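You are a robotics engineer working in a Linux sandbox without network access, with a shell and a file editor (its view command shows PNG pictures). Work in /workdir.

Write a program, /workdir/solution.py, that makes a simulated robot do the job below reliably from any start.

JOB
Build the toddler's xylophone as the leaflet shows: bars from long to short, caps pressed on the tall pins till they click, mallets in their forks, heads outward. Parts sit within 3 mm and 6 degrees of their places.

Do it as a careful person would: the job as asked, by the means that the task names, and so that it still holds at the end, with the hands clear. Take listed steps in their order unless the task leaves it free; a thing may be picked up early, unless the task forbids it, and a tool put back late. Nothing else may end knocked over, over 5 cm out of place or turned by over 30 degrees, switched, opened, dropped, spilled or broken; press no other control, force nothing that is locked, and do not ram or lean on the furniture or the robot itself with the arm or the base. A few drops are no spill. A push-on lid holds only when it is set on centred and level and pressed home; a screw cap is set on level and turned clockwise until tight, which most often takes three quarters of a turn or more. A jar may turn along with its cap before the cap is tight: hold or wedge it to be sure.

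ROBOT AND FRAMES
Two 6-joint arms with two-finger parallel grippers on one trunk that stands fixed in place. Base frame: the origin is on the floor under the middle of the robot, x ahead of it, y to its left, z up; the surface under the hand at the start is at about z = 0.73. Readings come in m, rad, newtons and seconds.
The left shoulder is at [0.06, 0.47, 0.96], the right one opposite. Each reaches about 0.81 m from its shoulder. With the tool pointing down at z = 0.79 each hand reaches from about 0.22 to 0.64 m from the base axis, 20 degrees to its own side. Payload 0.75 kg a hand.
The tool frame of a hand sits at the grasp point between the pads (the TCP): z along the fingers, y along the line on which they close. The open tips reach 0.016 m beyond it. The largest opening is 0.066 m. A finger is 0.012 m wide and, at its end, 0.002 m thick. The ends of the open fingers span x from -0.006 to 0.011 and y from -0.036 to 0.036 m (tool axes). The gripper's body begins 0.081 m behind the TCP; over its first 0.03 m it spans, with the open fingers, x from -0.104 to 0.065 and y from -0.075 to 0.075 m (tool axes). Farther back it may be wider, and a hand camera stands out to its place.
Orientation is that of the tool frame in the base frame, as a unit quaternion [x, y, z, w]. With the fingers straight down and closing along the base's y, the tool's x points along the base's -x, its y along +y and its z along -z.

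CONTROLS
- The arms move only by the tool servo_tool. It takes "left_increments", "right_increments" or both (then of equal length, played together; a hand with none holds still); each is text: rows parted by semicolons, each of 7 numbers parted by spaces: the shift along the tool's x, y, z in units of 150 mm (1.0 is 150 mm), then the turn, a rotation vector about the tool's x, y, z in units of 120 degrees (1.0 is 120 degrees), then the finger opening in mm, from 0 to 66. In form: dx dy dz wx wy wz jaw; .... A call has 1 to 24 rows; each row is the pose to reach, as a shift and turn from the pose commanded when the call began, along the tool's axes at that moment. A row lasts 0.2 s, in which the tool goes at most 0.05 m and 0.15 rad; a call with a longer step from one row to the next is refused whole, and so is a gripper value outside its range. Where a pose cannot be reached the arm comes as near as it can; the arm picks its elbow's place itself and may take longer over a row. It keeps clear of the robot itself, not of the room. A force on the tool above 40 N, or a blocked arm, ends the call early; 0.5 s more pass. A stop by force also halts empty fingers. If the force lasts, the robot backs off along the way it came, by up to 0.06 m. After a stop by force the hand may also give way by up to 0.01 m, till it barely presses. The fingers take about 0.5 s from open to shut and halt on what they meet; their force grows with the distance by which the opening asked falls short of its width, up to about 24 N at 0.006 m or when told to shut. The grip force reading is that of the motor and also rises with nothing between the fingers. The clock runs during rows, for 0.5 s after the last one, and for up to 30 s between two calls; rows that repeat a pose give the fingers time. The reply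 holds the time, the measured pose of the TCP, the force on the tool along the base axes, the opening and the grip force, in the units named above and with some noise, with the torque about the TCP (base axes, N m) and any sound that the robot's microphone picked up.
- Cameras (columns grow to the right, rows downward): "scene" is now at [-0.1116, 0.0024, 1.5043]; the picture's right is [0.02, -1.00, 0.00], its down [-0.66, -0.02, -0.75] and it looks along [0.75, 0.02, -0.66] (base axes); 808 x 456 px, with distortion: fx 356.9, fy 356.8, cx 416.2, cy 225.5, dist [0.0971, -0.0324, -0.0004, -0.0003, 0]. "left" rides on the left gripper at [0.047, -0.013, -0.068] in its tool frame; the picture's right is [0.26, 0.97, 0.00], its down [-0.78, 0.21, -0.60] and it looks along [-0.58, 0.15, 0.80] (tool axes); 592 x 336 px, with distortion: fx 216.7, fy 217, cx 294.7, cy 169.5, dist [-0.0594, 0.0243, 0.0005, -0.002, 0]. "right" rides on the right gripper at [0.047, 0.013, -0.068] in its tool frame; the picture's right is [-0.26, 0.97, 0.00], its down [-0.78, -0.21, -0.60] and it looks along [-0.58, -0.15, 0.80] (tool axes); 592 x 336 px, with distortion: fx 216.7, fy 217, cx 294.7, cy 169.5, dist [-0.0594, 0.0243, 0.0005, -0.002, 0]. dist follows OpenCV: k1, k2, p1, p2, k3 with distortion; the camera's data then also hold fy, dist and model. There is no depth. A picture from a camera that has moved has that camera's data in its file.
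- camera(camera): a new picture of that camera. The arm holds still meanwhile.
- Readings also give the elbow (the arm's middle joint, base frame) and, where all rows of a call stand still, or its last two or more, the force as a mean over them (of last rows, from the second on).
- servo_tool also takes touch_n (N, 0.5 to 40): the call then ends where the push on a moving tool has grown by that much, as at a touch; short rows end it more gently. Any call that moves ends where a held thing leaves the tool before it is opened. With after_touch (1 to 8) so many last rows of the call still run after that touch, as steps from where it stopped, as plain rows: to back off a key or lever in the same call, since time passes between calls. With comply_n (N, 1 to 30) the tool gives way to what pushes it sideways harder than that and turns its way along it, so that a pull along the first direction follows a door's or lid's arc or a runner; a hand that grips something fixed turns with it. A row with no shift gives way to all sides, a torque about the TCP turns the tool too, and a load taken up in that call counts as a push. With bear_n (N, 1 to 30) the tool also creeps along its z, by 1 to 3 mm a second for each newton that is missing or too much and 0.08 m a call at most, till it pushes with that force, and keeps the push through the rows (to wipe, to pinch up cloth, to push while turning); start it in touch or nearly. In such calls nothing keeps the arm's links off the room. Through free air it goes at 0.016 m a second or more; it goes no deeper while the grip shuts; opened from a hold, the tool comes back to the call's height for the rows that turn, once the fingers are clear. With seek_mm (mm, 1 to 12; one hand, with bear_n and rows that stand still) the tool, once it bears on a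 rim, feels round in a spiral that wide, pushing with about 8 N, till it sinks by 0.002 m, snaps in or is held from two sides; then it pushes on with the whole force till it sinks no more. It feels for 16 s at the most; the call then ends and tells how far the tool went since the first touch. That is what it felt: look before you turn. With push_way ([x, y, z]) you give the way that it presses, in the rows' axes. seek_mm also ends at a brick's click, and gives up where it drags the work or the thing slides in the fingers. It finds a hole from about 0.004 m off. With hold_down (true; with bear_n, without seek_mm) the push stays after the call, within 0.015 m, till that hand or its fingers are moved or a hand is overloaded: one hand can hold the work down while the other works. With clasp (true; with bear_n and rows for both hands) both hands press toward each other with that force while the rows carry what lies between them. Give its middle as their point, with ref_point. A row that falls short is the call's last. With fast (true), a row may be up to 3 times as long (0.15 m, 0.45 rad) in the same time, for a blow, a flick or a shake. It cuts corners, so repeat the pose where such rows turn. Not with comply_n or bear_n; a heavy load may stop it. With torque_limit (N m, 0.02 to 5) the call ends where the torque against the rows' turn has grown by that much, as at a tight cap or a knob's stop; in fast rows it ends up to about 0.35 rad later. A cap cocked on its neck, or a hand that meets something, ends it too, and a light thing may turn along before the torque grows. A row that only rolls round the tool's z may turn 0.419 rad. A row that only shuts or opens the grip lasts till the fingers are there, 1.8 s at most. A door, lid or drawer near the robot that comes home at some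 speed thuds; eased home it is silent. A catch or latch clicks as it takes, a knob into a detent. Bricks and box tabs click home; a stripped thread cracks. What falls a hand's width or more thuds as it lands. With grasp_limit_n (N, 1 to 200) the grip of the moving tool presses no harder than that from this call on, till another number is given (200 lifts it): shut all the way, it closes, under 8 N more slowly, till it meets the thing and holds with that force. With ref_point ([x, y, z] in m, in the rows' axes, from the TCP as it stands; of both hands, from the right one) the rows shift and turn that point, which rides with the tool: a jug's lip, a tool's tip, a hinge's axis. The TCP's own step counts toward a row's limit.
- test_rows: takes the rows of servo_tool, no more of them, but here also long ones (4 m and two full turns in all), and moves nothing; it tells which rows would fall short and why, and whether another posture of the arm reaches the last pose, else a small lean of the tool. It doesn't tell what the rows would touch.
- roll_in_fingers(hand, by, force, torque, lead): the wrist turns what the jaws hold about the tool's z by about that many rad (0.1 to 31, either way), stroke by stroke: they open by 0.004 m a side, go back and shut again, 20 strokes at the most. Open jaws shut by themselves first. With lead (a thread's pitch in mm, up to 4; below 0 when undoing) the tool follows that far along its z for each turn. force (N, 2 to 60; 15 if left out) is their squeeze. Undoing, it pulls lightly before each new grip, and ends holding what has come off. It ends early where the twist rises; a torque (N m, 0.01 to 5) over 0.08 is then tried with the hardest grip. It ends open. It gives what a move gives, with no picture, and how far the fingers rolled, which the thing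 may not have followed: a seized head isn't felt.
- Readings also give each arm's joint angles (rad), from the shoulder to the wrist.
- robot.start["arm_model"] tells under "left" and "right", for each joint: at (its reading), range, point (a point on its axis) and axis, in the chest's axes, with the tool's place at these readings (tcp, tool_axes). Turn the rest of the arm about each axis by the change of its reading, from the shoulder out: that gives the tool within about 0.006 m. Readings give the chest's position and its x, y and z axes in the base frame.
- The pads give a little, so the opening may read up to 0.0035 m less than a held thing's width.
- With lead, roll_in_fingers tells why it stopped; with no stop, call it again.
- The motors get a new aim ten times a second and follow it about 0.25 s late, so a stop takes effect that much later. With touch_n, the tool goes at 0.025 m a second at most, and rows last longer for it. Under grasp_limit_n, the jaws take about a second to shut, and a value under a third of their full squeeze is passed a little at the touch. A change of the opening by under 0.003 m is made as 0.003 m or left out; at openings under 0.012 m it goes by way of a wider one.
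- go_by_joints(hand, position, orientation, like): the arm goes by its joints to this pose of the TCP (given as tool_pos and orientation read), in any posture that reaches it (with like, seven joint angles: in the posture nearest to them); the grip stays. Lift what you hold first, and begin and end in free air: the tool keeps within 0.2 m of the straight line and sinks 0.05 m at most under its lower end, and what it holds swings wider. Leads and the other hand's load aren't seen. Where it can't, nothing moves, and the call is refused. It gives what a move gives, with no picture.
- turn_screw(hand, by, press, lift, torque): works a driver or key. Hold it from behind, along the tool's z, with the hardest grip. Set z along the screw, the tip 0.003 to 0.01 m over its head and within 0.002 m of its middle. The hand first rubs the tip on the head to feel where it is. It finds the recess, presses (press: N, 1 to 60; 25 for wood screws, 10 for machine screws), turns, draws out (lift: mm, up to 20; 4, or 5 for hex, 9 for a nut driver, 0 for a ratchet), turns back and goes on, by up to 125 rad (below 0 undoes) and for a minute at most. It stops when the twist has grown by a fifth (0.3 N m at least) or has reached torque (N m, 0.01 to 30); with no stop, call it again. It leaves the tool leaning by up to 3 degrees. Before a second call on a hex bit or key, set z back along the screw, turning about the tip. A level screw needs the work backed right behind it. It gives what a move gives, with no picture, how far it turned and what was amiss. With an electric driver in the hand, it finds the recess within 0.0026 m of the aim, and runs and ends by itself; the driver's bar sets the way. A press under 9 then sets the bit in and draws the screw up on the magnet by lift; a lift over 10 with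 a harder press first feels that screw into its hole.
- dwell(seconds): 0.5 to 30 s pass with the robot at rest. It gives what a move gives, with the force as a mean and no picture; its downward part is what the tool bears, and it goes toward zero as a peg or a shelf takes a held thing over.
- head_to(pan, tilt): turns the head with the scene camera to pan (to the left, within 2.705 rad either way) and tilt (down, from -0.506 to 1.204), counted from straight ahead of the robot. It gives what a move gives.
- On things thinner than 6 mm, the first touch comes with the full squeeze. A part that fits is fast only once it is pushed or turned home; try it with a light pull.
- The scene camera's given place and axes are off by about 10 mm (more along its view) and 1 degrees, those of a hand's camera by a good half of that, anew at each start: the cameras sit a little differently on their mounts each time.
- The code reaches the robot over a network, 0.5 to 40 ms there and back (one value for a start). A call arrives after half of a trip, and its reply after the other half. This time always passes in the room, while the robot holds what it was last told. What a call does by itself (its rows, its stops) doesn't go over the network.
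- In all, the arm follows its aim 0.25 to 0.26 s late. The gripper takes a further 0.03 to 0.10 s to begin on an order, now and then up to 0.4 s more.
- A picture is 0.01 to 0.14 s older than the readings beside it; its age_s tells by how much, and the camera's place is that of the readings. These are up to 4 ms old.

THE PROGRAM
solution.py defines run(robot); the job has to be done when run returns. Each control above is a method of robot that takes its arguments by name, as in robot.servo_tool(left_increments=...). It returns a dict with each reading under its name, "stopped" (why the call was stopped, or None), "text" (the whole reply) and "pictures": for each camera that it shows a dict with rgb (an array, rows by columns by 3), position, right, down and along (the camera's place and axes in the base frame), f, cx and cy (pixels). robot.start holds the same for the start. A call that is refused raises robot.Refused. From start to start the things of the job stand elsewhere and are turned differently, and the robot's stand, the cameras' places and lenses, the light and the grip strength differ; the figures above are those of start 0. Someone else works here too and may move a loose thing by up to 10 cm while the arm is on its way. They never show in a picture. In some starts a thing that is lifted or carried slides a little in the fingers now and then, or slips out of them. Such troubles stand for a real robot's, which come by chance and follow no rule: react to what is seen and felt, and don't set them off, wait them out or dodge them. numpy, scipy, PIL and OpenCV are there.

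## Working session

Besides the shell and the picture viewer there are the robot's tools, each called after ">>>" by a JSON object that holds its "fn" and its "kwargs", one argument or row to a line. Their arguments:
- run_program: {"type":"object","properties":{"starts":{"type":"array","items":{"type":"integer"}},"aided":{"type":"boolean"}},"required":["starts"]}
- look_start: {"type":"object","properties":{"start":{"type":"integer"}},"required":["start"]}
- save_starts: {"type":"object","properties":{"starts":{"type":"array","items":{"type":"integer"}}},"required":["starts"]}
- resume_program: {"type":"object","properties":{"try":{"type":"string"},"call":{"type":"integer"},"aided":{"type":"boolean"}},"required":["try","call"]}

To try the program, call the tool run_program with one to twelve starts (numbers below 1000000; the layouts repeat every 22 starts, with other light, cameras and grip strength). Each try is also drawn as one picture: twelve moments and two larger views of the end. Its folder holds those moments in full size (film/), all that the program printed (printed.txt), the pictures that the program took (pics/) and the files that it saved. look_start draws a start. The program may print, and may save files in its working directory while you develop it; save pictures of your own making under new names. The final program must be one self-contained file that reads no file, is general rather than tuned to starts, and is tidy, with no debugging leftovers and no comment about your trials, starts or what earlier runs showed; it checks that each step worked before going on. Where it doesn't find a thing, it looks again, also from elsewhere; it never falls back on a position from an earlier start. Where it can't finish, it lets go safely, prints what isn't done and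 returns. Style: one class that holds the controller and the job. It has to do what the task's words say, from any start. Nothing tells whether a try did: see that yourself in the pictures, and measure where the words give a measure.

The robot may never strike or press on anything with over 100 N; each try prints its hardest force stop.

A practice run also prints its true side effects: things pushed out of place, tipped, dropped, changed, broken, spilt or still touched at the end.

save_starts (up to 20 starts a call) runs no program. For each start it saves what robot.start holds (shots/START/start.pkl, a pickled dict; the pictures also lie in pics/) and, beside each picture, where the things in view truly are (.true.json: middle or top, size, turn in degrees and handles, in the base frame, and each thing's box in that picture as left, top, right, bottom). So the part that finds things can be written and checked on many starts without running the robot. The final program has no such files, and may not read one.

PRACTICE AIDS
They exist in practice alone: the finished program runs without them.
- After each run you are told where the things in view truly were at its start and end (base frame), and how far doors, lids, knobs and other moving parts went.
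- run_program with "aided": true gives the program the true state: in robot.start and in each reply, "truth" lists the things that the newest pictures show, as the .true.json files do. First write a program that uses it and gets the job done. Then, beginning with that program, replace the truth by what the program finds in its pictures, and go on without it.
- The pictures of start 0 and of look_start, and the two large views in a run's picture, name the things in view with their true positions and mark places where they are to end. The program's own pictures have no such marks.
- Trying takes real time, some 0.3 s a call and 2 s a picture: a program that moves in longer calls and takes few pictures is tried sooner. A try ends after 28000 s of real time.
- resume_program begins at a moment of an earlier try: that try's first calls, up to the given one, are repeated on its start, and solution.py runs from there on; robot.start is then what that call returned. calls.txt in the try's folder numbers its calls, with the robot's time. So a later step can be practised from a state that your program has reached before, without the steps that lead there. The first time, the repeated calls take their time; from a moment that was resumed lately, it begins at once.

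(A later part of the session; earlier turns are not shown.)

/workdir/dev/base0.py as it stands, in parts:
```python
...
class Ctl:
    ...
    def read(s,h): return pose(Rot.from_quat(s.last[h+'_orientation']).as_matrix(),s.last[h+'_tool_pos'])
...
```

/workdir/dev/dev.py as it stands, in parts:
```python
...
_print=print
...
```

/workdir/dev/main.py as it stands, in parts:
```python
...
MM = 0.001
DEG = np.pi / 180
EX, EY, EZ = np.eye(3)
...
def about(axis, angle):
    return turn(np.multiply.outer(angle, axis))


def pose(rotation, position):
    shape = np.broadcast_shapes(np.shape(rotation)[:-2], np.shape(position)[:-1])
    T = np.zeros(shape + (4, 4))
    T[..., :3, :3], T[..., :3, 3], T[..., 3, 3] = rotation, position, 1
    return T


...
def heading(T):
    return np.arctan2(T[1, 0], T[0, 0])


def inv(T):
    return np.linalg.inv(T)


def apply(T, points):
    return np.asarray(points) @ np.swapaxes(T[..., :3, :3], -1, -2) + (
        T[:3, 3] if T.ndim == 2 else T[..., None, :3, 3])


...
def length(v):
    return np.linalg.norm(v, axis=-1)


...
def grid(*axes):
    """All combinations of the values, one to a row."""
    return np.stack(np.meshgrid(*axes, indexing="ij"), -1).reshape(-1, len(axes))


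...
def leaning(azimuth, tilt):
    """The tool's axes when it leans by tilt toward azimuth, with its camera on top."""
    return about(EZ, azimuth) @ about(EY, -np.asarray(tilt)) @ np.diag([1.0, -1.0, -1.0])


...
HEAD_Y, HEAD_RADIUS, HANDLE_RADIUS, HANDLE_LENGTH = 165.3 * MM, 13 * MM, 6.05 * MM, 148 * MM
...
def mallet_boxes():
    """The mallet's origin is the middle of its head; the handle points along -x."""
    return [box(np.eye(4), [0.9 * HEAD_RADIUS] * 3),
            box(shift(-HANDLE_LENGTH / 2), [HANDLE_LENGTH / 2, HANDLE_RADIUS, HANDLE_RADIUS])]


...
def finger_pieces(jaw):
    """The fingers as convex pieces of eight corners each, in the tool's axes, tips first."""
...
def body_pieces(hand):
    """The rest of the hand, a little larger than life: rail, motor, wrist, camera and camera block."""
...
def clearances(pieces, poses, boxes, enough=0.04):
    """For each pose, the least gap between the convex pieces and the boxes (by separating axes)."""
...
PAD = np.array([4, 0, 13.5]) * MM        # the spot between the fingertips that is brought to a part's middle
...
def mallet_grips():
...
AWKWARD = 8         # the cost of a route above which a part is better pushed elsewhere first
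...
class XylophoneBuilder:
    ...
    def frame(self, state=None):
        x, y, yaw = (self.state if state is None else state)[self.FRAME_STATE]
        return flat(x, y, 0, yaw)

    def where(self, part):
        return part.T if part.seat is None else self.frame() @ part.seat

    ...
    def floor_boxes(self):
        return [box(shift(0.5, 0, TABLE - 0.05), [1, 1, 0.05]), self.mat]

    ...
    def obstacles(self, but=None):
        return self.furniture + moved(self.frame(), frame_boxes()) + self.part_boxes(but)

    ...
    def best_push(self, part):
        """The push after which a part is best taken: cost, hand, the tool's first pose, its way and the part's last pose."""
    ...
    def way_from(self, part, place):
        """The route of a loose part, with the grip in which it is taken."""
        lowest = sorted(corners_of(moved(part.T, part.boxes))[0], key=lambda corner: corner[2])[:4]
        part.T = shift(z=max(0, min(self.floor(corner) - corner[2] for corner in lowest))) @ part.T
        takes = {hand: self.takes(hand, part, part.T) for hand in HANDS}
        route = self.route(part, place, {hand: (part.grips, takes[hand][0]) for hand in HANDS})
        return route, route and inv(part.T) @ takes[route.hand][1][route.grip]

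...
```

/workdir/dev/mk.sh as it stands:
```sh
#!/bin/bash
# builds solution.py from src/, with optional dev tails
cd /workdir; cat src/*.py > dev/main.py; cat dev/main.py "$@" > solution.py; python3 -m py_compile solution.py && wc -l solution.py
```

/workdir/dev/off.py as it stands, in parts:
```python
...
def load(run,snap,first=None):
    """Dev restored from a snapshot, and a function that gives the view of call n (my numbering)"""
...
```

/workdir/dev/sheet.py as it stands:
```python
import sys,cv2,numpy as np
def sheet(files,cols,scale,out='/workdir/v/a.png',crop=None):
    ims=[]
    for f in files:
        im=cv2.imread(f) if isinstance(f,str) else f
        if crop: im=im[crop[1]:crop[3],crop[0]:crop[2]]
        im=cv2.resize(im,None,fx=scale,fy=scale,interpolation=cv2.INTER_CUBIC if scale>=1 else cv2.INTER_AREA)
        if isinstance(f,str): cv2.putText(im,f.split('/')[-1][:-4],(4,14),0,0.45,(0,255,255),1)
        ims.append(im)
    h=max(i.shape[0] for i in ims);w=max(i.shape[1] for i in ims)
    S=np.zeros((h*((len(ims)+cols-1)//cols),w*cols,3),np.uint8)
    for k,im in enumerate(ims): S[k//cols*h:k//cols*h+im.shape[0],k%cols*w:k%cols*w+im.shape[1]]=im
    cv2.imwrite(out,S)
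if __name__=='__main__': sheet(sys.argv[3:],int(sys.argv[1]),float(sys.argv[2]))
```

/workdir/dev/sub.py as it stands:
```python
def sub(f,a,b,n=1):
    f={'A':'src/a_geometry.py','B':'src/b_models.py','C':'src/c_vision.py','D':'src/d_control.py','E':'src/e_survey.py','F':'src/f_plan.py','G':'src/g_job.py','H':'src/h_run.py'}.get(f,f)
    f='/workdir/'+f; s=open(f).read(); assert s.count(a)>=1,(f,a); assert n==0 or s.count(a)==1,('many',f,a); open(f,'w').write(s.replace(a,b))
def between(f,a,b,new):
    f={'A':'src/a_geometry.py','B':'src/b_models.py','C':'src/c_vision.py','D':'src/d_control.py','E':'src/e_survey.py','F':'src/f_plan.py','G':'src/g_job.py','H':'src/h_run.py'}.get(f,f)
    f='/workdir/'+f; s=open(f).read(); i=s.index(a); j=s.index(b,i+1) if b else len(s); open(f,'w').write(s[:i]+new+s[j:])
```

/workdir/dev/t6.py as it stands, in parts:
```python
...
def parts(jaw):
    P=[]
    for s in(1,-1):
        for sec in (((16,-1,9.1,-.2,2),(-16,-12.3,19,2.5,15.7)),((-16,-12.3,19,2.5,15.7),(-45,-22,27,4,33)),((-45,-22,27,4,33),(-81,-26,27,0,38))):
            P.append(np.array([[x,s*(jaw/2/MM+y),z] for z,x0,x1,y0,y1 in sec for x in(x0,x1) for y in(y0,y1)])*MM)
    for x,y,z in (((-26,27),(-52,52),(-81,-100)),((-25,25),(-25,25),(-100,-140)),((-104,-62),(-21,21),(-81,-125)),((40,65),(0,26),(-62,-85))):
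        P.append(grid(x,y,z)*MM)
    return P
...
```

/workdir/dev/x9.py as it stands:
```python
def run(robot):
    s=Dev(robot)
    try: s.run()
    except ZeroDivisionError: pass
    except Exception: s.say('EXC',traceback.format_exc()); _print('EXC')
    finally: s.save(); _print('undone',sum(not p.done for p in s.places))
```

```bash
cd /workdir; cat dev/tri.sh; dev/tri.sh 024 150 | head -120
```

```text
#!/bin/bash
for d in runs/$1_start*; do echo "== $d $(grep -c DONE $d/o.txt) done, $(grep -c 'heard.*snap' $d/o.txt) snaps, $(tail -1 $d/printed.txt), $(tail -1 $d/o.txt)"; grep "SETBACK\|FAILED\|STOPPED\|undone\|EXC\|thud\|pop\|SHOVE" $d/o.txt | grep -v "undone \[\]" | cut -c1-${2:-150}; done
== runs/024_start31 18 done, 8 snaps, undone 0, 677 1165 real 1249 s, in calls 1100 s
== runs/024_start32 18 done, 8 snaps, undone 0, 741 1260 real 1321 s, in calls 1165 s
129 235 STOPPED servo_tool stopped in row 6 (left hand): the held thing left the tool; the commanded pose is now the measured one []
129 235 SETBACK a move was cut short: stopped in row 6 (left hand): the held thing left the tool; the commanded pose is now the measured one
265 465 STOPPED servo_tool stopped in row 6 (right hand): the held thing left the tool; the commanded pose is now the measured one []
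265 465 SETBACK a move was cut short: stopped in row 6 (right hand): the held thing left the tool; the commanded pose is now the measured one
470 808 SETBACK the fingers don't get down round the cap
473 811 SHOVE cap left [372.2 146.5  -2.    0.4  -0.1  -2.9] [389.4 138.9  14.5] az 90 tilt 25 xz 0.42 way [-30.    1.5  -0. ] end [352.3 147.5  -2.  
686 1162 SETBACK no hand can take the mallet there
== runs/024_start36 18 done, 8 snaps, undone 0, 839 1744 real 1911 s, in calls 1453 s
260 461 SHOVE pink bar left [740.1 255.1  -3.   -0.1  -0.1  95. ] [728.2 286.2  15.6] az 0 tilt 35 xz 0.57 way [  0. 110.   0.] end [740.1 365.1  -3.5
280 516 SHOVE pink bar left [741.1 348.4  -2.1  -0.1  -0.2  92.5] [730.8 381.9  16.6] az -15 tilt 35 xz 0.57 way [ 0. 30.  0.] end [741.1 378.4  -3.5 
298 566 SHOVE pink bar left [743.4 361.1  -2.3  -0.3  -0.2  91.8] [733.5 389.9  16.3] az 15 tilt 35 xz 0.57 way [ 0. 60.  0.] end [743.4 421.1  -3.5  
315 615 SHOVE pink bar left [748.4 401.6  -2.4  -0.3  -0.1  92.9] [737.9 430.4  16.1] az 15 tilt 35 xz 0.57 way [-15.  26.   0.] end [733.4 427.6  -3.
332 663 SHOVE pink bar left [735.3 412.   -2.4  -0.2  -0.1  92.2] [725.3 440.8  16.2] az 15 tilt 35 xz 0.57 way [ 0. 30.  0.] end [735.3 442.   -3.5  
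349 712 SHOVE pink bar left [739.8 421.1  -1.7  -0.1   0.   91.4] [729.3 446.7  15. ] az 30 tilt 45 xz 0.71 way [ 0. 60.  0.] end [739.8 481.1  -3.5  
352 732 SETBACK the pink bar isn't as it was
360 747 SHOVE pink bar left [739.8 421.   -2.1  -0.2  -0.1  91.3] [732.6 394.4  16.5] az -30 tilt 35 xz 0.57 way [ 0. 30.  0.] end [739.8 451.   -3.5 
376 790 SHOVE pink bar left [742.2 445.1  -1.9  -0.3  -0.3  91.4] [733.5 471.7  16.7] az 30 tilt 35 xz 0.57 way [-15.  26.   0.] end [727.2 471.1  -3.
393 836 SHOVE pink bar left [732.4 452.9  -1.8  -0.1  -0.2  90.1] [722.6 478.4  15. ] az 30 tilt 45 xz 0.71 way [ 0. 30.  0.] end [732.4 482.9  -3.5  
396 857 SETBACK the pink bar isn't as it was
404 874 SHOVE pink bar left [732.5 452.7  -2.3  -0.2  -0.1  90.1] [726.  423.2  17.7] az -15 tilt 25 xz 0.42 way [ 0. 30.  0.] end [732.5 482.7  -3.5 
423 930 SHOVE pink bar left [735.  470.1  -1.3  -0.2  -0.1  86.4] [729.  496.7  17.3] az 30 tilt 35 xz 0.57 way [-30.  52.   0.] end [705.  522.1  -3.
425 946 SETBACK the pink bar isn't as it was
434 970 SHOVE pink bar left [735.3 470.4  -1.7  -3.6  -2.4  86.2] [726.3 441.   18.6] az -15 tilt 25 xz 0.42 way [-95.3 -55.    0. ] end [640.  415.4 
454 1036 SHOVE pink bar left [611.7 435.7  -2.7  -0.   -0.    0.1] [584.5 401.1  14.5] az 75 tilt 25 xz 0.42 way [-0.1 36.   0. ] end [613.5 450.8  -3
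469 1078 SHOVE pink bar left [610.9 438.7  -2.7  -0.   -0.1 178.3] [573.2 433.1  15.9] az 45 tilt 35 xz 0.57 way [26. 15.  0.] end [636.9 453.7  -3.5 
508 1177 SETBACK the pink bar isn't as it was
656 1436 SETBACK the cap isn't as it was
== runs/024_start37 18 done, 8 snaps, undone 0, 626 1056 real 1110 s, in calls 984 s
130 216 STOPPED servo_tool stopped in row 5 (right hand): the held thing left the tool; the commanded pose is now the measured one []
130 216 SETBACK a move was cut short: stopped in row 5 (right hand): the held thing left the tool; the commanded pose is now the measured one
== runs/024_start38 18 done, 9 snaps, undone 0, 648 1108 real 1150 s, in calls 1007 s
564 959 KEY heard pop
== runs/024_start40 18 done, 8 snaps, undone 0, 626 1074 real 1138 s, in calls 971 s
179 301 SHOVE teal bar right [ 714.3 -342.3    5.2   -0.1   -0.4   89.3] [ 705.9 -383.    23.7] az 30 tilt 35 xz 0.57 way [-30. -52.   0.] end [ 684.3
== runs/024_start41 18 done, 8 snaps, undone 0, 577 947 real 991 s, in calls 862 s
516 848 SETBACK the fingers don't get down round the mallet
== runs/024_start45 18 done, 8 snaps, undone 0, 653 1119 real 1172 s, in calls 1032 s
== runs/024_start46 18 done, 8 snaps, undone 0, 662 1139 real 1254 s, in calls 1124 s
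176 292 SETBACK the teal bar isn't as it was
== runs/024_start48 18 done, 8 snaps, undone 0, 773 1286 real 1354 s, in calls 1223 s
712 1179 SETBACK the mallet sits otherwise in the fingers than it did
== runs/024_start50 18 done, 8 snaps, undone 0, 646 1038 real 1098 s, in calls 958 s
47 80 STOPPED servo_tool stopped in row 5 (right hand): the held thing left the tool; the commanded pose is now the measured one []
47 80 SETBACK a move was cut short: stopped in row 5 (right hand): the held thing left the tool; the commanded pose is now the measured one
197 314 STOPPED servo_tool stopped in row 9 (left hand): the held thing left the tool; the commanded pose is now the measured one []
197 314 SETBACK a move was cut short: stopped in row 9 (left hand): the held thing left the tool; the commanded pose is now the measured one
205 329 SETBACK the blue bar isn't as it was
530 838 SETBACK the cap isn't as it was
533 844 SETBACK the cap isn't as it was
== runs/024_start54 16 done, 8 snaps, undone 2, 749 1361 real 1512 s, in calls 1189 s
150 258 SETBACK the green bar isn't as it was
397 683 SETBACK the cap isn't as it was
619 1052 STOPPED servo_tool stopped in row 8 (left hand): the held thing left the tool; the commanded pose is now the measured one []
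619 1052 SETBACK a move was cut short: stopped in row 8 (left hand): the held thing left the tool; the commanded pose is now the measured one
632 1072 SETBACK no hand can take the mallet there
634 1078 SETBACK no hand can take the mallet there
636 1082 SETBACK no hand can take the mallet there
638 1088 SETBACK no hand can take the mallet there
640 1093 SETBACK no hand can take the mallet there
642 1097 SETBACK no hand can take the mallet there
644 1102 SETBACK no hand can take the mallet there
646 1107 SETBACK no hand can take the mallet there
648 1111 SETBACK no hand can take the mallet there
650 1116 SETBACK no hand can take the mallet there
652 1120 SETBACK no hand can take the mallet there
654 1126 SETBACK no hand can take the mallet there
656 1131 SETBACK no hand can take the mallet there
658 1136 SETBACK no hand can take the mallet there
660 1140 SETBACK no hand can take the mallet there
662 1145 SETBACK no hand can take the mallet there
664 1150 SETBACK no hand can take the mallet there
666 1154 SETBACK no hand can take the mallet there
668 1159 SETBACK no hand can take the mallet there
670 1164 SETBACK no hand can take the mallet there
672 1170 SETBACK no hand can take the mallet there
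674 1174 SETBACK no hand can take the mallet there
676 1179 SETBACK no hand can take the mallet there
678 1184 SETBACK no hand can take the mallet there
680 1189 SETBACK no hand can take the mallet there
682 1194 SETBACK no hand can take the mallet there
684 1199 SETBACK no hand can take the mallet there
686 1204 SETBACK no hand can take the mallet there
686 1204 FAILED the left mallet
688 1209 SETBACK no hand can take the mallet there
690 1214 SETBACK no hand can take the mallet there
692 1219 SETBACK no hand can take the mallet there
694 1224 SETBACK no hand can take the mallet there
696 1228 SETBACK no hand can take the mallet there
698 1233 SETBACK no hand can take the mallet there
700 1237 SETBACK no hand can take the mallet there
702 1242 SETBACK no hand can take the mallet there
704 1246 SETBACK no hand can take the mallet there
706 1251 SETBACK no hand can take the mallet there
708 1255 SETBACK no hand can take the mallet there
710 1260 SETBACK no hand can take the mallet there
712 1264 SETBACK no hand can take the mallet there
714 1269 SETBACK no hand can take the mallet there
716 1273 SETBACK no hand can take the mallet there
718 1278 SETBACK no hand can take the mallet there
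720 1283 SETBACK no hand can take the mallet there
722 1287 SETBACK no hand can take the mallet there
724 1292 SETBACK no hand can take the mallet there
726 1297 SETBACK no hand can take the mallet there
728 1302 SETBACK no hand can take the mallet there
730 1306 SETBACK no hand can take the mallet there
732 1311 SETBACK no hand can take the mallet there
734 1316 SETBACK no hand can take the mallet there
736 1321 SETBACK no hand can take the mallet there
738 1326 SETBACK no hand can take the mallet there
740 1332 SETBACK no hand can take the mallet there
742 1337 SETBACK no hand can take the mallet there
745 1347 SETBACK no hand can take the mallet there
748 1357 SETBACK no hand can take the mallet there
748 1357 FAILED the right mallet
```

```bash
cd /workdir; awk '$1>=600 && $1<=640' runs/024_start54/o.txt | cut -c1-200; ls runs/024_start54/d | tail -75 | head -30; ls runs/024_start54/pics | tail -150 | head -20
```

```text
602 1023   frame 602 0.89 556 [517.8 -38.3  -0.4] corr [ 0.1 -0.4 -0.6] sd [0.1 0.1 0.1]
602 1023   verify red bar [0.3 0.8 0.9 0.3 0.5 1.5] 0.98 137
602 1023   verify orange bar [0.4 0.9 0.6 0.4 0.2 1.6] 0.96 122
602 1023   verify yellow bar [0.2 0.4 0.7 0.2 0.2 1.3] 0.98 128
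602 1023   verify green bar [0.7 0.6 0.  0.7 0.4 0.3] 0.99 85
602 1023   verify cap [0.6 0.2 0.9] 1.00 58
602 1023   verify cap [0.4 0.3 0.4] 0.97 56
602 1023   verify cap [0.2 0.4 0.2] 0.95 55
602 1023   verify cap [0.3 0.6 0.4] 1.00 58
605 1027   frame 605 0.94 519 [517.9 -38.4  -0.4] corr [-0.1  0.2 -0.4] sd [0.1 0.1 0.1]
605 1027   verify teal bar [0.5 0.8 0.  0.6 1.  0. ] 0.97 116
605 1027   verify blue bar [0.3 0.1 0.5 0.3 0.2 1. ] 1.00 110
605 1027   verify purple bar [0.3 0.  0.2 0.3 0.  0.2] 0.98 51
605 1027   verify pink bar [0.4 1.9 0.3 0.5 5.4 0.5] 0.60 37
605 1027   verify cap [0.2 0.1 0.6] 1.00 58
605 1027   verify cap [0.2 0.1 0.4] 1.00 58
605 1027   verify cap [0.2 0.  0.5] 1.00 58
605 1027   verify cap [0.1 0.1 0.2] 1.00 58
607 1030   frame 607 0.90 219 [517.8 -38.4  -0.4] corr [ 0.3  0.2 -0.1] sd [0.1 0.1 0.2]
607 1030   verify pink bar [0.5 0.8 0.  0.5 0.9 0.6] 1.00 105
607 1030 undone []
607 1030 route mallet left final cost 3.45 [673.4 136.5  20.5] az -53 tilt 46 xz 0.60 lee 0.05
610 1038   check mallet [677.6 125.4  19.    0.   -0.   89.6] d [ 0.4 -2.5  2.7] 0.91 99
614 1044   check mallet [678.1 124.9  18.7  -0.7   0.7  89.4] d [ 0.5 -0.5 -0.4] 0.85 80
617 1049   gripped w 23.4 short -2.2 [-0.6 -0.   2. ]
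618 1050 route mallet left final cost 0.17 [442.8 135.4  33. ] az -78 tilt 36 xz 0.59 lee 0.29
619 1052 STOPPED servo_tool stopped in row 8 (left hand): the held thing left the tool; the commanded pose is now the measured one []
619 1052 SETBACK a move was cut short: stopped in row 8 (left hand): the held thing left the tool; the commanded pose is now the measured one
624 1061   frame 624 0.84 453 [517.7 -38.4  -0.4] corr [ 0.1 -0.1 -0.3] sd [0.1 0.1 0.1]
626 1064   frame 626 0.81 356 [517.6 -38.3  -0.4] corr [ 0.6 -0.6 -0.7] sd [0.1 0.1 0.1]
628 1066   frame 628 0.71 334 [517.5 -38.3  -0.3] corr [ 0.6 -0.5 -0.3] sd [0.1 0.1 0.2]
630 1068   frame 630 0.82 389 [517.5 -38.3  -0.3] corr [ 0.3  0.2 -0.6] sd [0.1 0.1 0.1]
630 1068 found mallet [520.3  49.4  53.    9.7  -0.3 176.6] 0.92 132
632 1072   check mallet [520.2  48.9  51.8   6.4  -0.1 177.1] d [-0.  -0.4 -1.2] 0.92 86
632 1072 SETBACK no hand can take the mallet there
634 1078   check mallet [520.6  49.2  51.8   4.8  -0.1 178.1] d [0.4 0.3 0. ] 0.96 85
634 1078 SETBACK no hand can take the mallet there
636 1082   check mallet [520.5  48.8  51.2   3.2  -0.  177.4] d [-0.2 -0.4 -0.6] 0.96 88
636 1082 SETBACK no hand can take the mallet there
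638 1088   check mallet [520.5  48.9  51.3   2.8  -0.  178.3] d [0.  0.1 0.1] 0.97 85
638 1088 SETBACK no hand can take the mallet there
640 1093   check mallet [520.7  48.8  52.1   1.4   0.  176.7] d [ 0.2 -0.1  0.7] 0.89 93
640 1093 SETBACK no hand can take the mallet there
583_held.jpg
590_frame.jpg
590_held.jpg
599_frame.jpg
599_verify.jpg
602_frame.jpg
602_verify.jpg
605_frame.jpg
605_verify.jpg
607_frame.jpg
607_verify.jpg
610_check.jpg
614_check.jpg
624_frame.jpg
626_frame.jpg
628_frame.jpg
630_frame.jpg
632_check.jpg
634_check.jpg
636_check.jpg
638_check.jpg
640_check.jpg
642_check.jpg
644_check.jpg
646_check.jpg
648_check.jpg
650_check.jpg
652_check.jpg
654_check.jpg
656_check.jpg
610_right.json
610_right.png
619_right.json
619_right.png
622_right.json
622_right.png
626_right.json
626_right.png
632_right.json
632_right.png
637_right.json
637_right.png
645_right.json
645_right.png
654_right.json
654_right.png
657_left.json
657_left.png
660_right.json
660_right.png
```

```bash
cd /workdir; python3 dev/sheet.py 2 0.7 runs/024_start54/d/614_check.jpg runs/024_start54/d/624_frame.jpg runs/024_start54/d/630_frame.jpg runs/024_start54/d/636_check.jpg
```

```text
(no output)
```

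View /workdir/v/a.png

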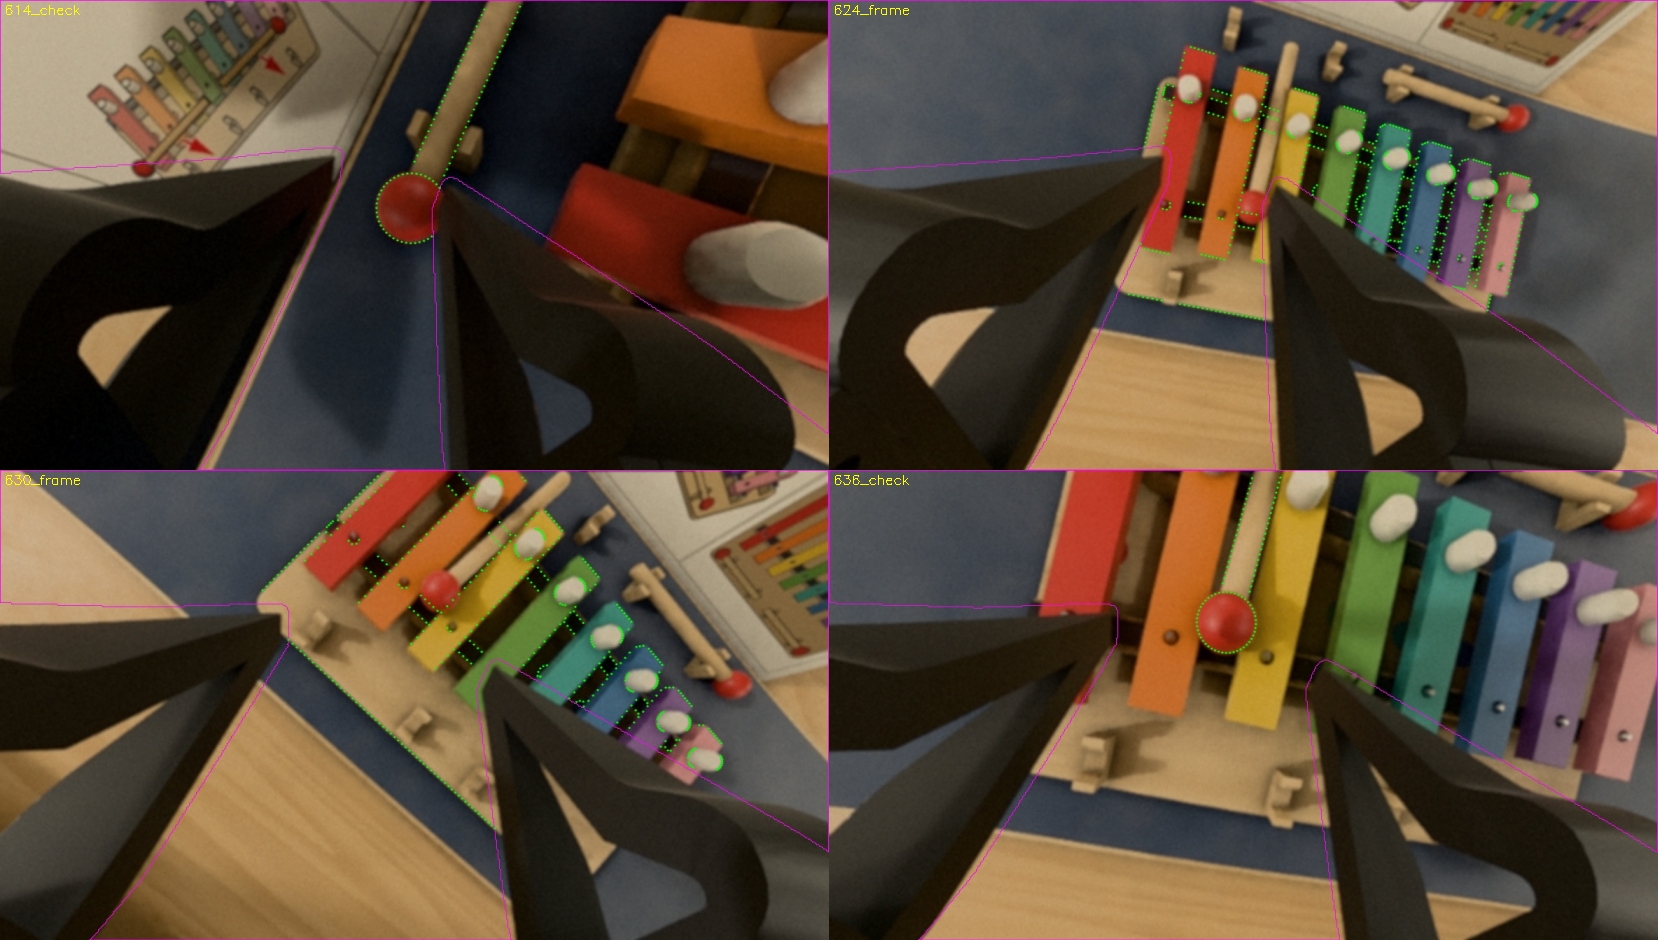

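```bash
cd /workdir; cat dev/off.py; cat dev/t16.py; cat dev/x8.py; ls dev; ls runs/024_start54/s | head -40
```

```text
exec(open('/workdir/dev/main.py').read())
exec(open('/workdir/dev/dev.py').read())
import sys,glob,json
sys.path.insert(0,'/workdir/dev'); from sheet import sheet
def replay(run,cls=XylophoneBuilder):
    L=pickle.load(open(run+'/log.pkl','rb')); s=cls(SimpleNamespace(start=L[0][2])); V=[]
    for i,l in enumerate(L):
        if 'left_tool_pos' in l[2]: s.reading=l[2]
        if l[0]=='camera' and l[1]['camera']!='scene':
            s.robot.camera=lambda camera:l[2]; v=s.look(l[1]['camera']); v.n=i+1; V.append(v)
    return s,V
from PIL import Image
def load(run,snap,first=None):
    """Dev restored from a snapshot, and a function that gives the view of call n (my numbering)"""
    L=pickle.load(open(run+'/log.pkl','rb')); snap=os.path.abspath(snap); run=os.path.abspath(run); cwd=os.getcwd(); os.chdir('/tmp')
    s=Dev(SimpleNamespace(start=[x[2] for x in L if 'left_tool_pos' in x[2]][-1])); s.restore(snap); os.chdir(cwd)
    last=int([l for l in open(run+'/o.txt')][-1].split()[0]); n0=last-len(L)
    cams=[n0+i+1 for i,l in enumerate(L) if l[0]=='camera']
    files=sorted(glob.glob(run+'/pics/*.png'),key=lambda f:int(os.path.basename(f).split('_')[0]))[-len(cams):]
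    def view(n):
        l=L[n-n0-1]; f=files[cams.index(n)]; h=l[1]['camera']; assert h in f
        p=json.load(open(f[:-3]+'json')); p['rgb']=np.array(Image.open(f))[...,:3]
        s.reading=[x[2] for x in L[:n-n0] if 'left_tool_pos' in x[2]][-1]; s.robot.camera=lambda camera:{**l[2],'pictures':{h:p}}; s.robot.Refused=ValueError
        v=s.look(h); v.n=n; return v
    s.L=L; s.n0=n0; s.cams=cams
    return s,view
exec(open('/workdir/dev/off.py').read())
VERB=0
def setup(S):
    st=pickle.load(open('shots/%d/start.pkl'%S,'rb')); s=XylophoneBuilder(SimpleNamespace(start=st))
    th=json.load(open('shots/%d/pics/000_scene.true.json'%S))['things']; caps=s.parts[8:16]; ms=s.parts[16:]
    for t in th:
        c=np.array(t['centre'])-[0,0,MAT_HEIGHT]; n=t['name']
        if 'frame' in n: s.state[30:]=[.517,c[1],0]; s.mat=box(shift(.55,c[1],TABLE/2),[.170,.46,-TABLE/2]); s.furniture=[TRUNK_PLATE,leaflet_box(s.mat),box(shift(.5,c[1]+.62,0.01),[.09,.09,.02]),box(shift(.5,c[1]+.62,0.01),[.07,.07,.06])]
    for t in th:
        c=np.array(t['centre'])-[0,0,MAT_HEIGHT]; n=t['name']
        if 'bar' in n: s.parts[BAR_NAMES.index(n.split()[0])].T=flat(c[0],c[1],s.floor(c)+BAR_THICKNESS/2,(t['yaw']+90)*DEG)
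        if 'bar' in n:
            p=s.parts[BAR_NAMES.index(n.split()[0])]; W=s.ways_to_lie(p,p.T,p.T[:3,3]+[0,0,10]); p.T=min(W,key=lambda T:abs(np.degrees(np.arccos(min(1,T[2,2])))-t['tilt'])/3+abs(T[2,3]-c[2])*1000)
            if VERB and t['tilt']: print('tilt',t['tilt'],np.degrees(np.arccos(p.T[2,2])),c[2]*1000,p.T[2,3]*1000)
        if 'cap' in n: caps.pop().T=shift(c[0],c[1],c[2])@pose(about(EY,0 if t['tilt']<45 else np.pi/2 if t['tilt']<135 else np.pi),[0,0,0])
    for m,g in zip(ms,(1,-1)):
        m.T=s.frame()@flat(.1585,g*HEAD_Y,FORK_SEAT,g*np.pi/2)
        for y in FORK_Y: s.furniture+=moved(s.frame(),fork_boxes(.1585,g*y,0))
    return s
if __name__=='__main__':
  for S in map(int,sys.argv[1:]):
    s=setup(S); print('START',S); nc=sum(p.T is not None for p in s.parts[8:16]); tt=time.time()
    for place in s.places:
        loose=[p for p in s.parts if p.T is not None and p.kind==place.kind and p.index in(None,place.index)]
        if place.kind=='cap' and place.index in (1,3,6)[:8-nc] or not loose: continue
        part=max(loose,key=lambda p:p.T[1,3]); txt=''; t=time.time()
        for leg in range(6):
            holds={h:s.takes(h,part,part.T) for h in HANDS}
            r=s.route(part,place,{h:(part.grips,holds[h][0]) for h in HANDS})
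            if not r or r.cost>AWKWARD:
                push=s.best_push(part); txt+=' [%s]'%(r and '%.1f'%r.cost)
                if push and (not r or push[0]<r.cost):
                    txt+=' PUSH %.1f %s from %s tool %s way %s end %s\n'%(push[0],push[1],show(part.T),pose_text(push[2]),push[3]*1000,show(push[4])); part.T=push[4]; continue
            if not r: txt+=' NOWAY'; break
            a=holds[r.hand][1][r.grip]; b=r.T@part.grips[r.grip]
            f=lambda T:'(%.0f,%.0f az%.0f t%.0f l%.2f)'%(T[0,3]*1e3,T[1,3]*1e3,np.degrees(np.arctan2(T[1,2],T[0,2])),np.degrees(np.arccos(-T[2,2]))*np.sign(T[2,0]),leeway(s.joints_for(r.hand,T)))
            txt+=' %s %.1f %s%s>%s'%(r.hand[0],r.cost,f(a),'sk%.0f u%.0f'%(np.degrees(np.arcsin((inv(part.T)@a)[0,1])),1000*apply(part.grips[r.grip],PAD)[0]) if part.kind=='bar' else '',f(b))
            if r.final: part.T=None; part.seat=inv(s.frame())@r.T; break
            part.T=r.T
        if '[' in txt or len(sys.argv)==2: print('  ',part.name[:6],'%.1fs'%(time.time()-t),txt)
def run(robot):
    s=Dev(robot)
    try:
        s.restore('/workdir/runs/014_start0/cap_362.pkl')
        for place in s.places[8:]:
            if place.name=='the left mallet': s.snapshot('caps')
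            s.fill(place); s.say('DONE' if place.done else 'FAILED',place.name)
            if not place.done: break
        s.review(); s.say([p.name for p in s.places if not p.done])
        for h in HANDS: s.park(h)
    finally: s.save()
a1.py
a2.py
a3.py
a4.py
a5.py
a6.py
a7.py
a8.py
a9.py
ba1.pkl
ba1.py
base0.py
cal.pkl
cal.py
calls.py
dev.py
e1.py
e2.py
e3.py
fing.pkl
fing.py
fing2.py
grip.pkl
heldcaps.pkl
main.py
mk.sh
off.py
plot.py
recs.pkl
sheet.py
sub.py
t1.py
t10.py
t11.py
t12.py
t13.py
t14.py
t15.py
t16.py
t17.py
t18.py
t19.py
t2.py
t20.py
t21.py
t22.py
t23.py
t24.py
t25.py
t26.py
t27.py
t3.py
t30.py
t31.py
t32.py
t33.py
t34.py
t35.py
t36.py
t37.py
t38.py
t39.py
t4.py
t5.py
t6.py
t7.py
t8.py
t9.py
tri.sh
vis0.py
x1.py
x10.py
x2.py
x3.py
x4.py
x5.py
x6.py
x7.py
x8.py
x9.py
zoom.py
fill_118.pkl
fill_147.pkl
fill_173.pkl
fill_202.pkl
fill_241.pkl
fill_270.pkl
fill_330.pkl
fill_359.pkl
fill_39.pkl
fill_394.pkl
fill_445.pkl
fill_470.pkl
fill_513.pkl
fill_539.pkl
fill_565.pkl
fill_607.pkl
fill_686.pkl
fill_84.pkl
setback_150.pkl
setback_397.pkl
setback_621.pkl
setback_632.pkl
setback_634.pkl
setback_636.pkl
setback_638.pkl
setback_640.pkl
setback_642.pkl
setback_644.pkl
setback_646.pkl
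setback_648.pkl
setback_650.pkl
setback_652.pkl
setback_654.pkl
setback_656.pkl
setback_658.pkl
setback_660.pkl
setback_662.pkl
setback_664.pkl
setback_666.pkl
setback_668.pkl
```

```bash
cd /workdir; cat dev/t37.py; for r in 021 022 023 024; do python3 dev/t37.py $r; done 2>&1 | cut -c1-200
```

```text
exec(open('/workdir/dev/off.py').read())
import re
for run in sorted(sum((glob.glob('/workdir/runs/%s_*'%a) for a in sys.argv[1:]),[])):
    if not os.path.exists(run+'/o.txt'): continue
    lines=open(run+'/o.txt').read().split('\n'); part=None; g=None
    for i,l in enumerate(lines):
        m=re.match(r'\d+ \d+ route (\w+ bar|cap|mallet) (\w+) (\w+)',l)
        if m: part=m.groups()
        if 'gripped' in l: g=l.split()[:2]
        if 'SETBACK' in l and ('left the tool' in l or "isn't in the grip" in l):
            n=int(l.split()[0])
            try:
                s,view=load(run,sorted(glob.glob(run+'/s/*'),key=lambda f:abs(int(f.split('_')[-1][:-4])-n))[0]); s.reading=[x[2] for x in s.L[:n-s.n0] if 'left_tool_pos' in x[2]][-1]
                p=apply(inv(s.frame()),apply(s.tool(part[1]),PAD))*1000
            except Exception as e: p=None
            nxt=[x for x in lines[i+1:] if 'found' in x][:1]
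            print(run[14:],n,part,'calls since grip',n-int(g[0]),'s',int(l.split()[1])-int(g[1]),p,l[-60:-45] if 'row' in l else 'grip',nxt and nxt[0][:60])
021_start11 593 ('cap', 'right', 'final') calls since grip 2 s 3 [  69.9 -144.7   85.4] ng left the too 624 999 found cap [ 622.7 -229.3    7.     0.    -0.    -0. 
021_start21 102 ('orange bar', 'left', 'final') calls since grip 2 s 3 [210.6 351.1  32.3] grip 106 188 found orange bar [745.  329.3  -4.    2.1   5.4 100.
021_start7 52 ('red bar', 'right', 'rest') calls since grip 1 s 2 [-137.2 -366.4   35.3] ng left the too 57 96 found red bar [ 374.6 -405.3    4.5  -12.3   -4.5  118
023_start22 67 ('red bar', 'left', 'final') calls since grip 2 s 3 [-227.3    5.   120.3] ng left the too 73 127 found red bar [276.  -39.3  -3.3  -0.2  -0.   61.5] 1
023_start22 679 ('mallet', 'right', 'final') calls since grip 2 s 4 [ -32.8 -167.8  112.3] ng left the too 693 1154 found mallet [ 640.7 -236.    14.3   -0.    -0.   -
023_start32 848 ('mallet', 'left', 'final') calls since grip 30 s 66 [-73.5 105.7  51.7] ng left the too 967 1744 found mallet [446.3 115.1  27.7   0.   -0.   89.1] 
023_start35 99 ('orange bar', 'left', 'final') calls since grip 2 s 4 [ 44.  134.4 125.9] ng left the too 105 186 found orange bar [607.8 174.9   4.5  -0.2  -9.6 172.
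023_start35 158 ('yellow bar', 'left', 'final') calls since grip 2 s 3 [-238.3   64.6  114.9] ng left the too 163 281 found yellow bar [272.   16.7  -4.2  -0.1  -0.1  64.
023_start35 342 ('pink bar', 'left', 'rest') calls since grip 2 s 4 [  6.8 250.9 176.9] ng left the too 347 618 found pink bar [535.1 252.6   6.5   0.    0.1  11.4]
023_start36 777 ('cap', 'right', 'rest') calls since grip 5 s 11 [-211.3 -103.8   69.6] ng left the too 782 1451 found cap [443.4 -63.   21.2  -0.    0.    0. ] 1.0
023_start36 834 ('cap', 'right', 'rest') calls since grip 8 s 29 [-132.  -181.8   69.2] ng left the too 847 1592 found cap [ 362.5 -279.7   -1.   -50.4   52.    33.
023_start37 514 ('cap', 'right', 'final') calls since grip 2 s 5 [   1.4 -185.5   92. ] ng left the too 607 1033 found cap [575.4 -39.2  62.9 -96.2  38.9 131. ] 1.0
023_start37 723 ('cap', 'right', 'final') calls since grip 2 s 4 [ 58.3 -72.8  87.4] grip 742 1315 found cap [580.4  51.   61.7 -48.8  73.8  41. ] 0.7
023_start37 871 ('cap', 'left', 'rest') calls since grip 2 s 4 [-11.6  41.8  72.4] ng left the too 876 1580 found cap [561.3 146.9  21.2  -0.    0.   -0. ] 1.0
023_start37 995 ('cap', 'left', 'rest') calls since grip 126 s 257 [ 59.1 -62.2  56. ] ng left the too 1071 1982 found cap [273.4  85.7  -2.   -0.   -0.   -0. ] 0.
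023_start40 1087 ('cap', 'left', 'rest') calls since grip 2 s 3 [ 64.6 160.1  90.5] grip 1133 2220 found cap [ 572.2  -25.7   63.7   83.9   48.8 -121
023_start40 1143 ('cap', 'right', 'final') calls since grip 1 s 1 [63.8 14.6 70.2] ng left the too 1161 2280 found cap [568.2 -90.8  61.7 -53.6  68.2  36.4] 0.
023_start40 1276 ('cap', 'right', 'final') calls since grip 2 s 5 [  58.8 -100.9   75. ] ng left the too 1283 2535 found cap [639.3  51.6   8.    8.  -89.7   8. ] 0.
024_start32 129 ('yellow bar', 'left', 'final') calls since grip 2 s 4 [ 93.2 242.4  84.6] ng left the too 136 245 found yellow bar [634.3 302.3   5.4  -0.1   0.1  17.
024_start32 265 ('blue bar', 'right', 'final') calls since grip 2 s 3 [-259.9   -7.4  210.7] ng left the too 270 473 found blue bar [270.9 -17.6  -3.8  -0.   -0.  164. ]
024_start37 130 ('green bar', 'right', 'rest') calls since grip 1 s 1 [  82.9 -349.1   31.8] ng left the too 135 222 found green bar [ 602.3 -327.9    6.1   -0.1    0.1 
024_start50 47 ('red bar', 'right', 'rest') calls since grip 2 s 3 [  35.8 -256.7  124.8] ng left the too 52 85 found red bar [ 583.2 -327.4    5.     0.1   -0.     2
024_start50 197 ('blue bar', 'left', 'rest') calls since grip 4 s 9 [-241.    38.6    3.8] ng left the too 202 321 found blue bar [315.5  -9.3  -4.6  -0.    0.    1.2]
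024_start54 619 ('mallet', 'left', 'final') calls since grip 2 s 3 [-75.2 166.7  98.9] ng left the too 630 1068 found mallet [520.3  49.4  53.    9.7  -0.3 176.6] 
```

```bash
cd /workdir; cat > dev/t40.py <<'EOF'
exec(open('/workdir/dev/off.py').read())
from multiprocessing import Pool
s,view=load('runs/024_start54','runs/024_start54/s/setback_636.pkl')
def sd(P,boxes):
    back=inv(np.array([b.T for b in boxes])); h=np.array([b.half for b in boxes])[:,None]
    q=abs(apply(back,P))-h
    return (length(np.maximum(q,0))+np.minimum(q.max(-1),0)).min(0)
def settle(x,y,yaw,boxes,relax,rng):
    t=np.linspace(0.016,HANDLE_LENGTH-0.004,30)
    def drop(x,y,yaw):
        best=None; d=-np.array([np.cos(yaw),np.sin(yaw),0])
        zs=np.arange(0.085,-0.002,-0.0005); ok=sd(np.c_[0*zs+x,0*zs+y,zs],boxes)>HEAD_RADIUS; z0=zs[np.argmin(ok)-1] if not ok.all() else zs[-1]
        P=np.r_[x,y,0]+t[None,:,None]*d+zs[:,None,None]*EZ
        free=(sd(P.reshape(-1,3),boxes)>HANDLE_RADIUS).reshape(len(zs),-1); hz=zs[np.where(free.all(0),len(zs),np.argmin(free,0))-1]
        sl=np.linspace(-.5,.5,101); zh=np.maximum(z0,(hz[None]-sl[:,None]*t).max(1)); E=zh+sl*0.04; k=E.argmin()
        return E[k],pose(about(EZ,yaw)@about(EY,np.arctan(sl[k])),[x,y,zh[k]])
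    E,T=drop(x,y,yaw)
    for i in range(relax):
        c=np.r_[x,y,yaw]+rng.normal(size=3)*[.003,.003,.04]; e,t2=drop(*c)
        if e<E-1e-4: E,T,(x,y,yaw)=e,t2,c
    return T
def job(i):
    rng=np.random.default_rng(i); part=s.parts[16] if s.parts[16].T[0,3]<.6 else s.parts[17]; place=s.places[16]
    F=s.frame(); x,y=F[:2,3]+[rng.uniform(-.09,.15),rng.uniform(0.0,.2)]
    boxes=[b for b in s.obstacles(part)+s.floor_boxes()]
    part.T=settle(x,y,rng.uniform(0,2*np.pi),boxes,rng.choice([0,40]),rng); part.shoves=0; s.mishaps=[]; t=time.time()
    T=part.T.copy(); r,g=s.way_from(part,place); txt='%d %s yaw %.0f pitch %.0f: '%(i,apply(inv(F),T[:3,3])*1000,np.degrees(heading(T)),np.degrees(np.arcsin(T[2,0])))
    txt+='%.1f %s'%(r.cost,r.final) if r else 'NONE'
    if not r or r.cost>AWKWARD:
        p=s.best_push(part); txt+=' push %s'%(p and '%.1f'%p[0])
    return txt+' %.1fs'%(time.time()-t)
if __name__=='__main__':
    with Pool(os.cpu_count()) as P:
        R=P.map(job,range(int(sys.argv[1])),1)
    for r in R:
        if 'push' in r: _print(r)
    _print(len(R),'none',sum('NONE' in r for r in R),'stuck',sum('NONE push None' in r for r in R),'time',np.mean([float(r.split()[-1][:-1]) for r in R]))
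EOF
nproc; dev/mk.sh dev/dev.py dev/x9.py; time OMP_NUM_THREADS=1 python3 dev/t40.py 120
```

```text
2
2033 solution.py
4 [166.9 117.1  13.5] yaw -11 pitch -19: NONE push None 0.4s
9 [126.5  54.7  13.5] yaw -131 pitch -18: NONE push None 0.2s
10 [144.3  10.7  18.2] yaw -66 pitch -19: NONE push None 0.2s
14 [109.   72.8  57.5] yaw -107 pitch 19: NONE push 7.7 2.8s
17 [115.6  45.8  13.7] yaw -157 pitch -27: NONE push None 0.2s
31 [126.7  14.3  13.7] yaw -118 pitch -20: NONE push 7.3 1.4s
46 [127.3  16.2  13.5] yaw 98 pitch -6: NONE push 9.1 3.2s
51 [135.8  62.2  41.1] yaw 92 pitch 13: NONE push None 0.8s
56 [83.8  0.2 54.5] yaw 1 pitch 9: NONE push None 1.0s
66 [159.8 124.2  33.2] yaw 23 pitch -18: NONE push None 0.5s
74 [121.6 101.   13.7] yaw -114 pitch 3: NONE push 8.8 7.6s
79 [130.6  15.1  51. ] yaw -28 pitch 0: NONE push None 0.9s
101 [136.   72.7  40.5] yaw -77 pitch -6: NONE push None 0.4s
110 [128.8 103.2  13.7] yaw -102 pitch 3: NONE push 7.9 8.4s
117 [120.7  21.   13.5] yaw -129 pitch -5: NONE push None 0.2s
120 none 15 stuck 10 time 3.5574999999999997
real	4m8.231s
user	7m41.052s
sys	0m10.887s
```

```bash
cd /workdir; python3 - <<'EOF'
import sys; sys.path.insert(0,'/workdir/dev')
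from sub import *
between('B','def mallet_grips():','def new_part','''def mallet_grips():
    depths = (4 * MM, 0)
    on_handle = grid(np.arange(-125, -19, 5) * MM, (0, np.pi), np.arange(-55, 56, 5) * DEG, depths)
    on_head = grid([0], np.arange(-90, 91, 6) * DEG, np.arange(-180, 180, 6) * DEG, depths)
    along, azimuth, tilt, depth = np.vstack([on_handle, on_head]).T
    grips = pose(leaning(azimuth, tilt), np.outer(along, EX)) @ pose(np.eye(3), np.outer(depth, EZ) - PAD)
    pieces = np.concatenate([finger_pieces(2 * HEAD_RADIUS), body_pieces("left"), body_pieces("right")])
    clear = (along < 0) | (clearances(pieces, grips, mallet_boxes()[1:]) > 3 * MM)
    costs = np.where(along < 0, (np.minimum(along + 0.065, 0) / 0.03) ** 2, 1.5) + 2.5 * (depth == 0)
    return grips[clear], costs[clear]


''')
EOF
dev/mk.sh dev/dev.py dev/x9.py; sed -i 's/^s,view=load(.*/&\nfor p in s.parts[16:]: p.grips,p.costs=mallet_grips()/' dev/t40.py; time OMP_NUM_THREADS=1 python3 dev/t40.py 120
```

```text
2035 solution.py
Still running in the background as job /tmp/bash_jobs.1000/02e04af16ffd (pid 7987).
```

```bash
cat /tmp/bash_jobs.1000/02e04af16ffd/stdout; top -b -n1 | head -12; free -g
```

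```text
2035 solution.py
top - 18:06:10 up  7:05,  0 users,  load average: 0.08, 0.59, 1.08
Tasks: 84 total, 1 running, 83 sleep, 0 d-sleep, 0 stopped, 0 zombie
%Cpu(s):  0.0 us,  0.0 sy,  0.0 ni, 93.2 id,  2.3 wa,  0.0 hi,  0.0 si,  4.5 st 
MiB Mem :   3984.7 total,   3616.0 free,    442.2 used,    101.0 buff/cache     
MiB Swap:      0.0 total,      0.0 free,      0.0 used.   3542.5 avail Mem 

  PID USER      PR  NI    VIRT    RES    SHR S  %CPU  %MEM     TIME+ COMMAND
    1 root      10 -10   67652  14396   9928 S   0.0   0.4   2:13.85 process_a+
    2 root      20   0       0      0      0 S   0.0   0.0   0:00.00 kthreadd
    3 root      20   0       0      0      0 S   0.0   0.0   0:00.00 pool_work+
    4 root       0 -20       0      0      0 I   0.0   0.0   0:00.00 kworker/R+
    5 root       0 -20       0      0      0 I   0.0   0.0   0:00.00 kworker/R+
               total        used        free      shared  buff/cache   available
Mem:               3           0           3           0           0           3
Swap:              0           0           0
```

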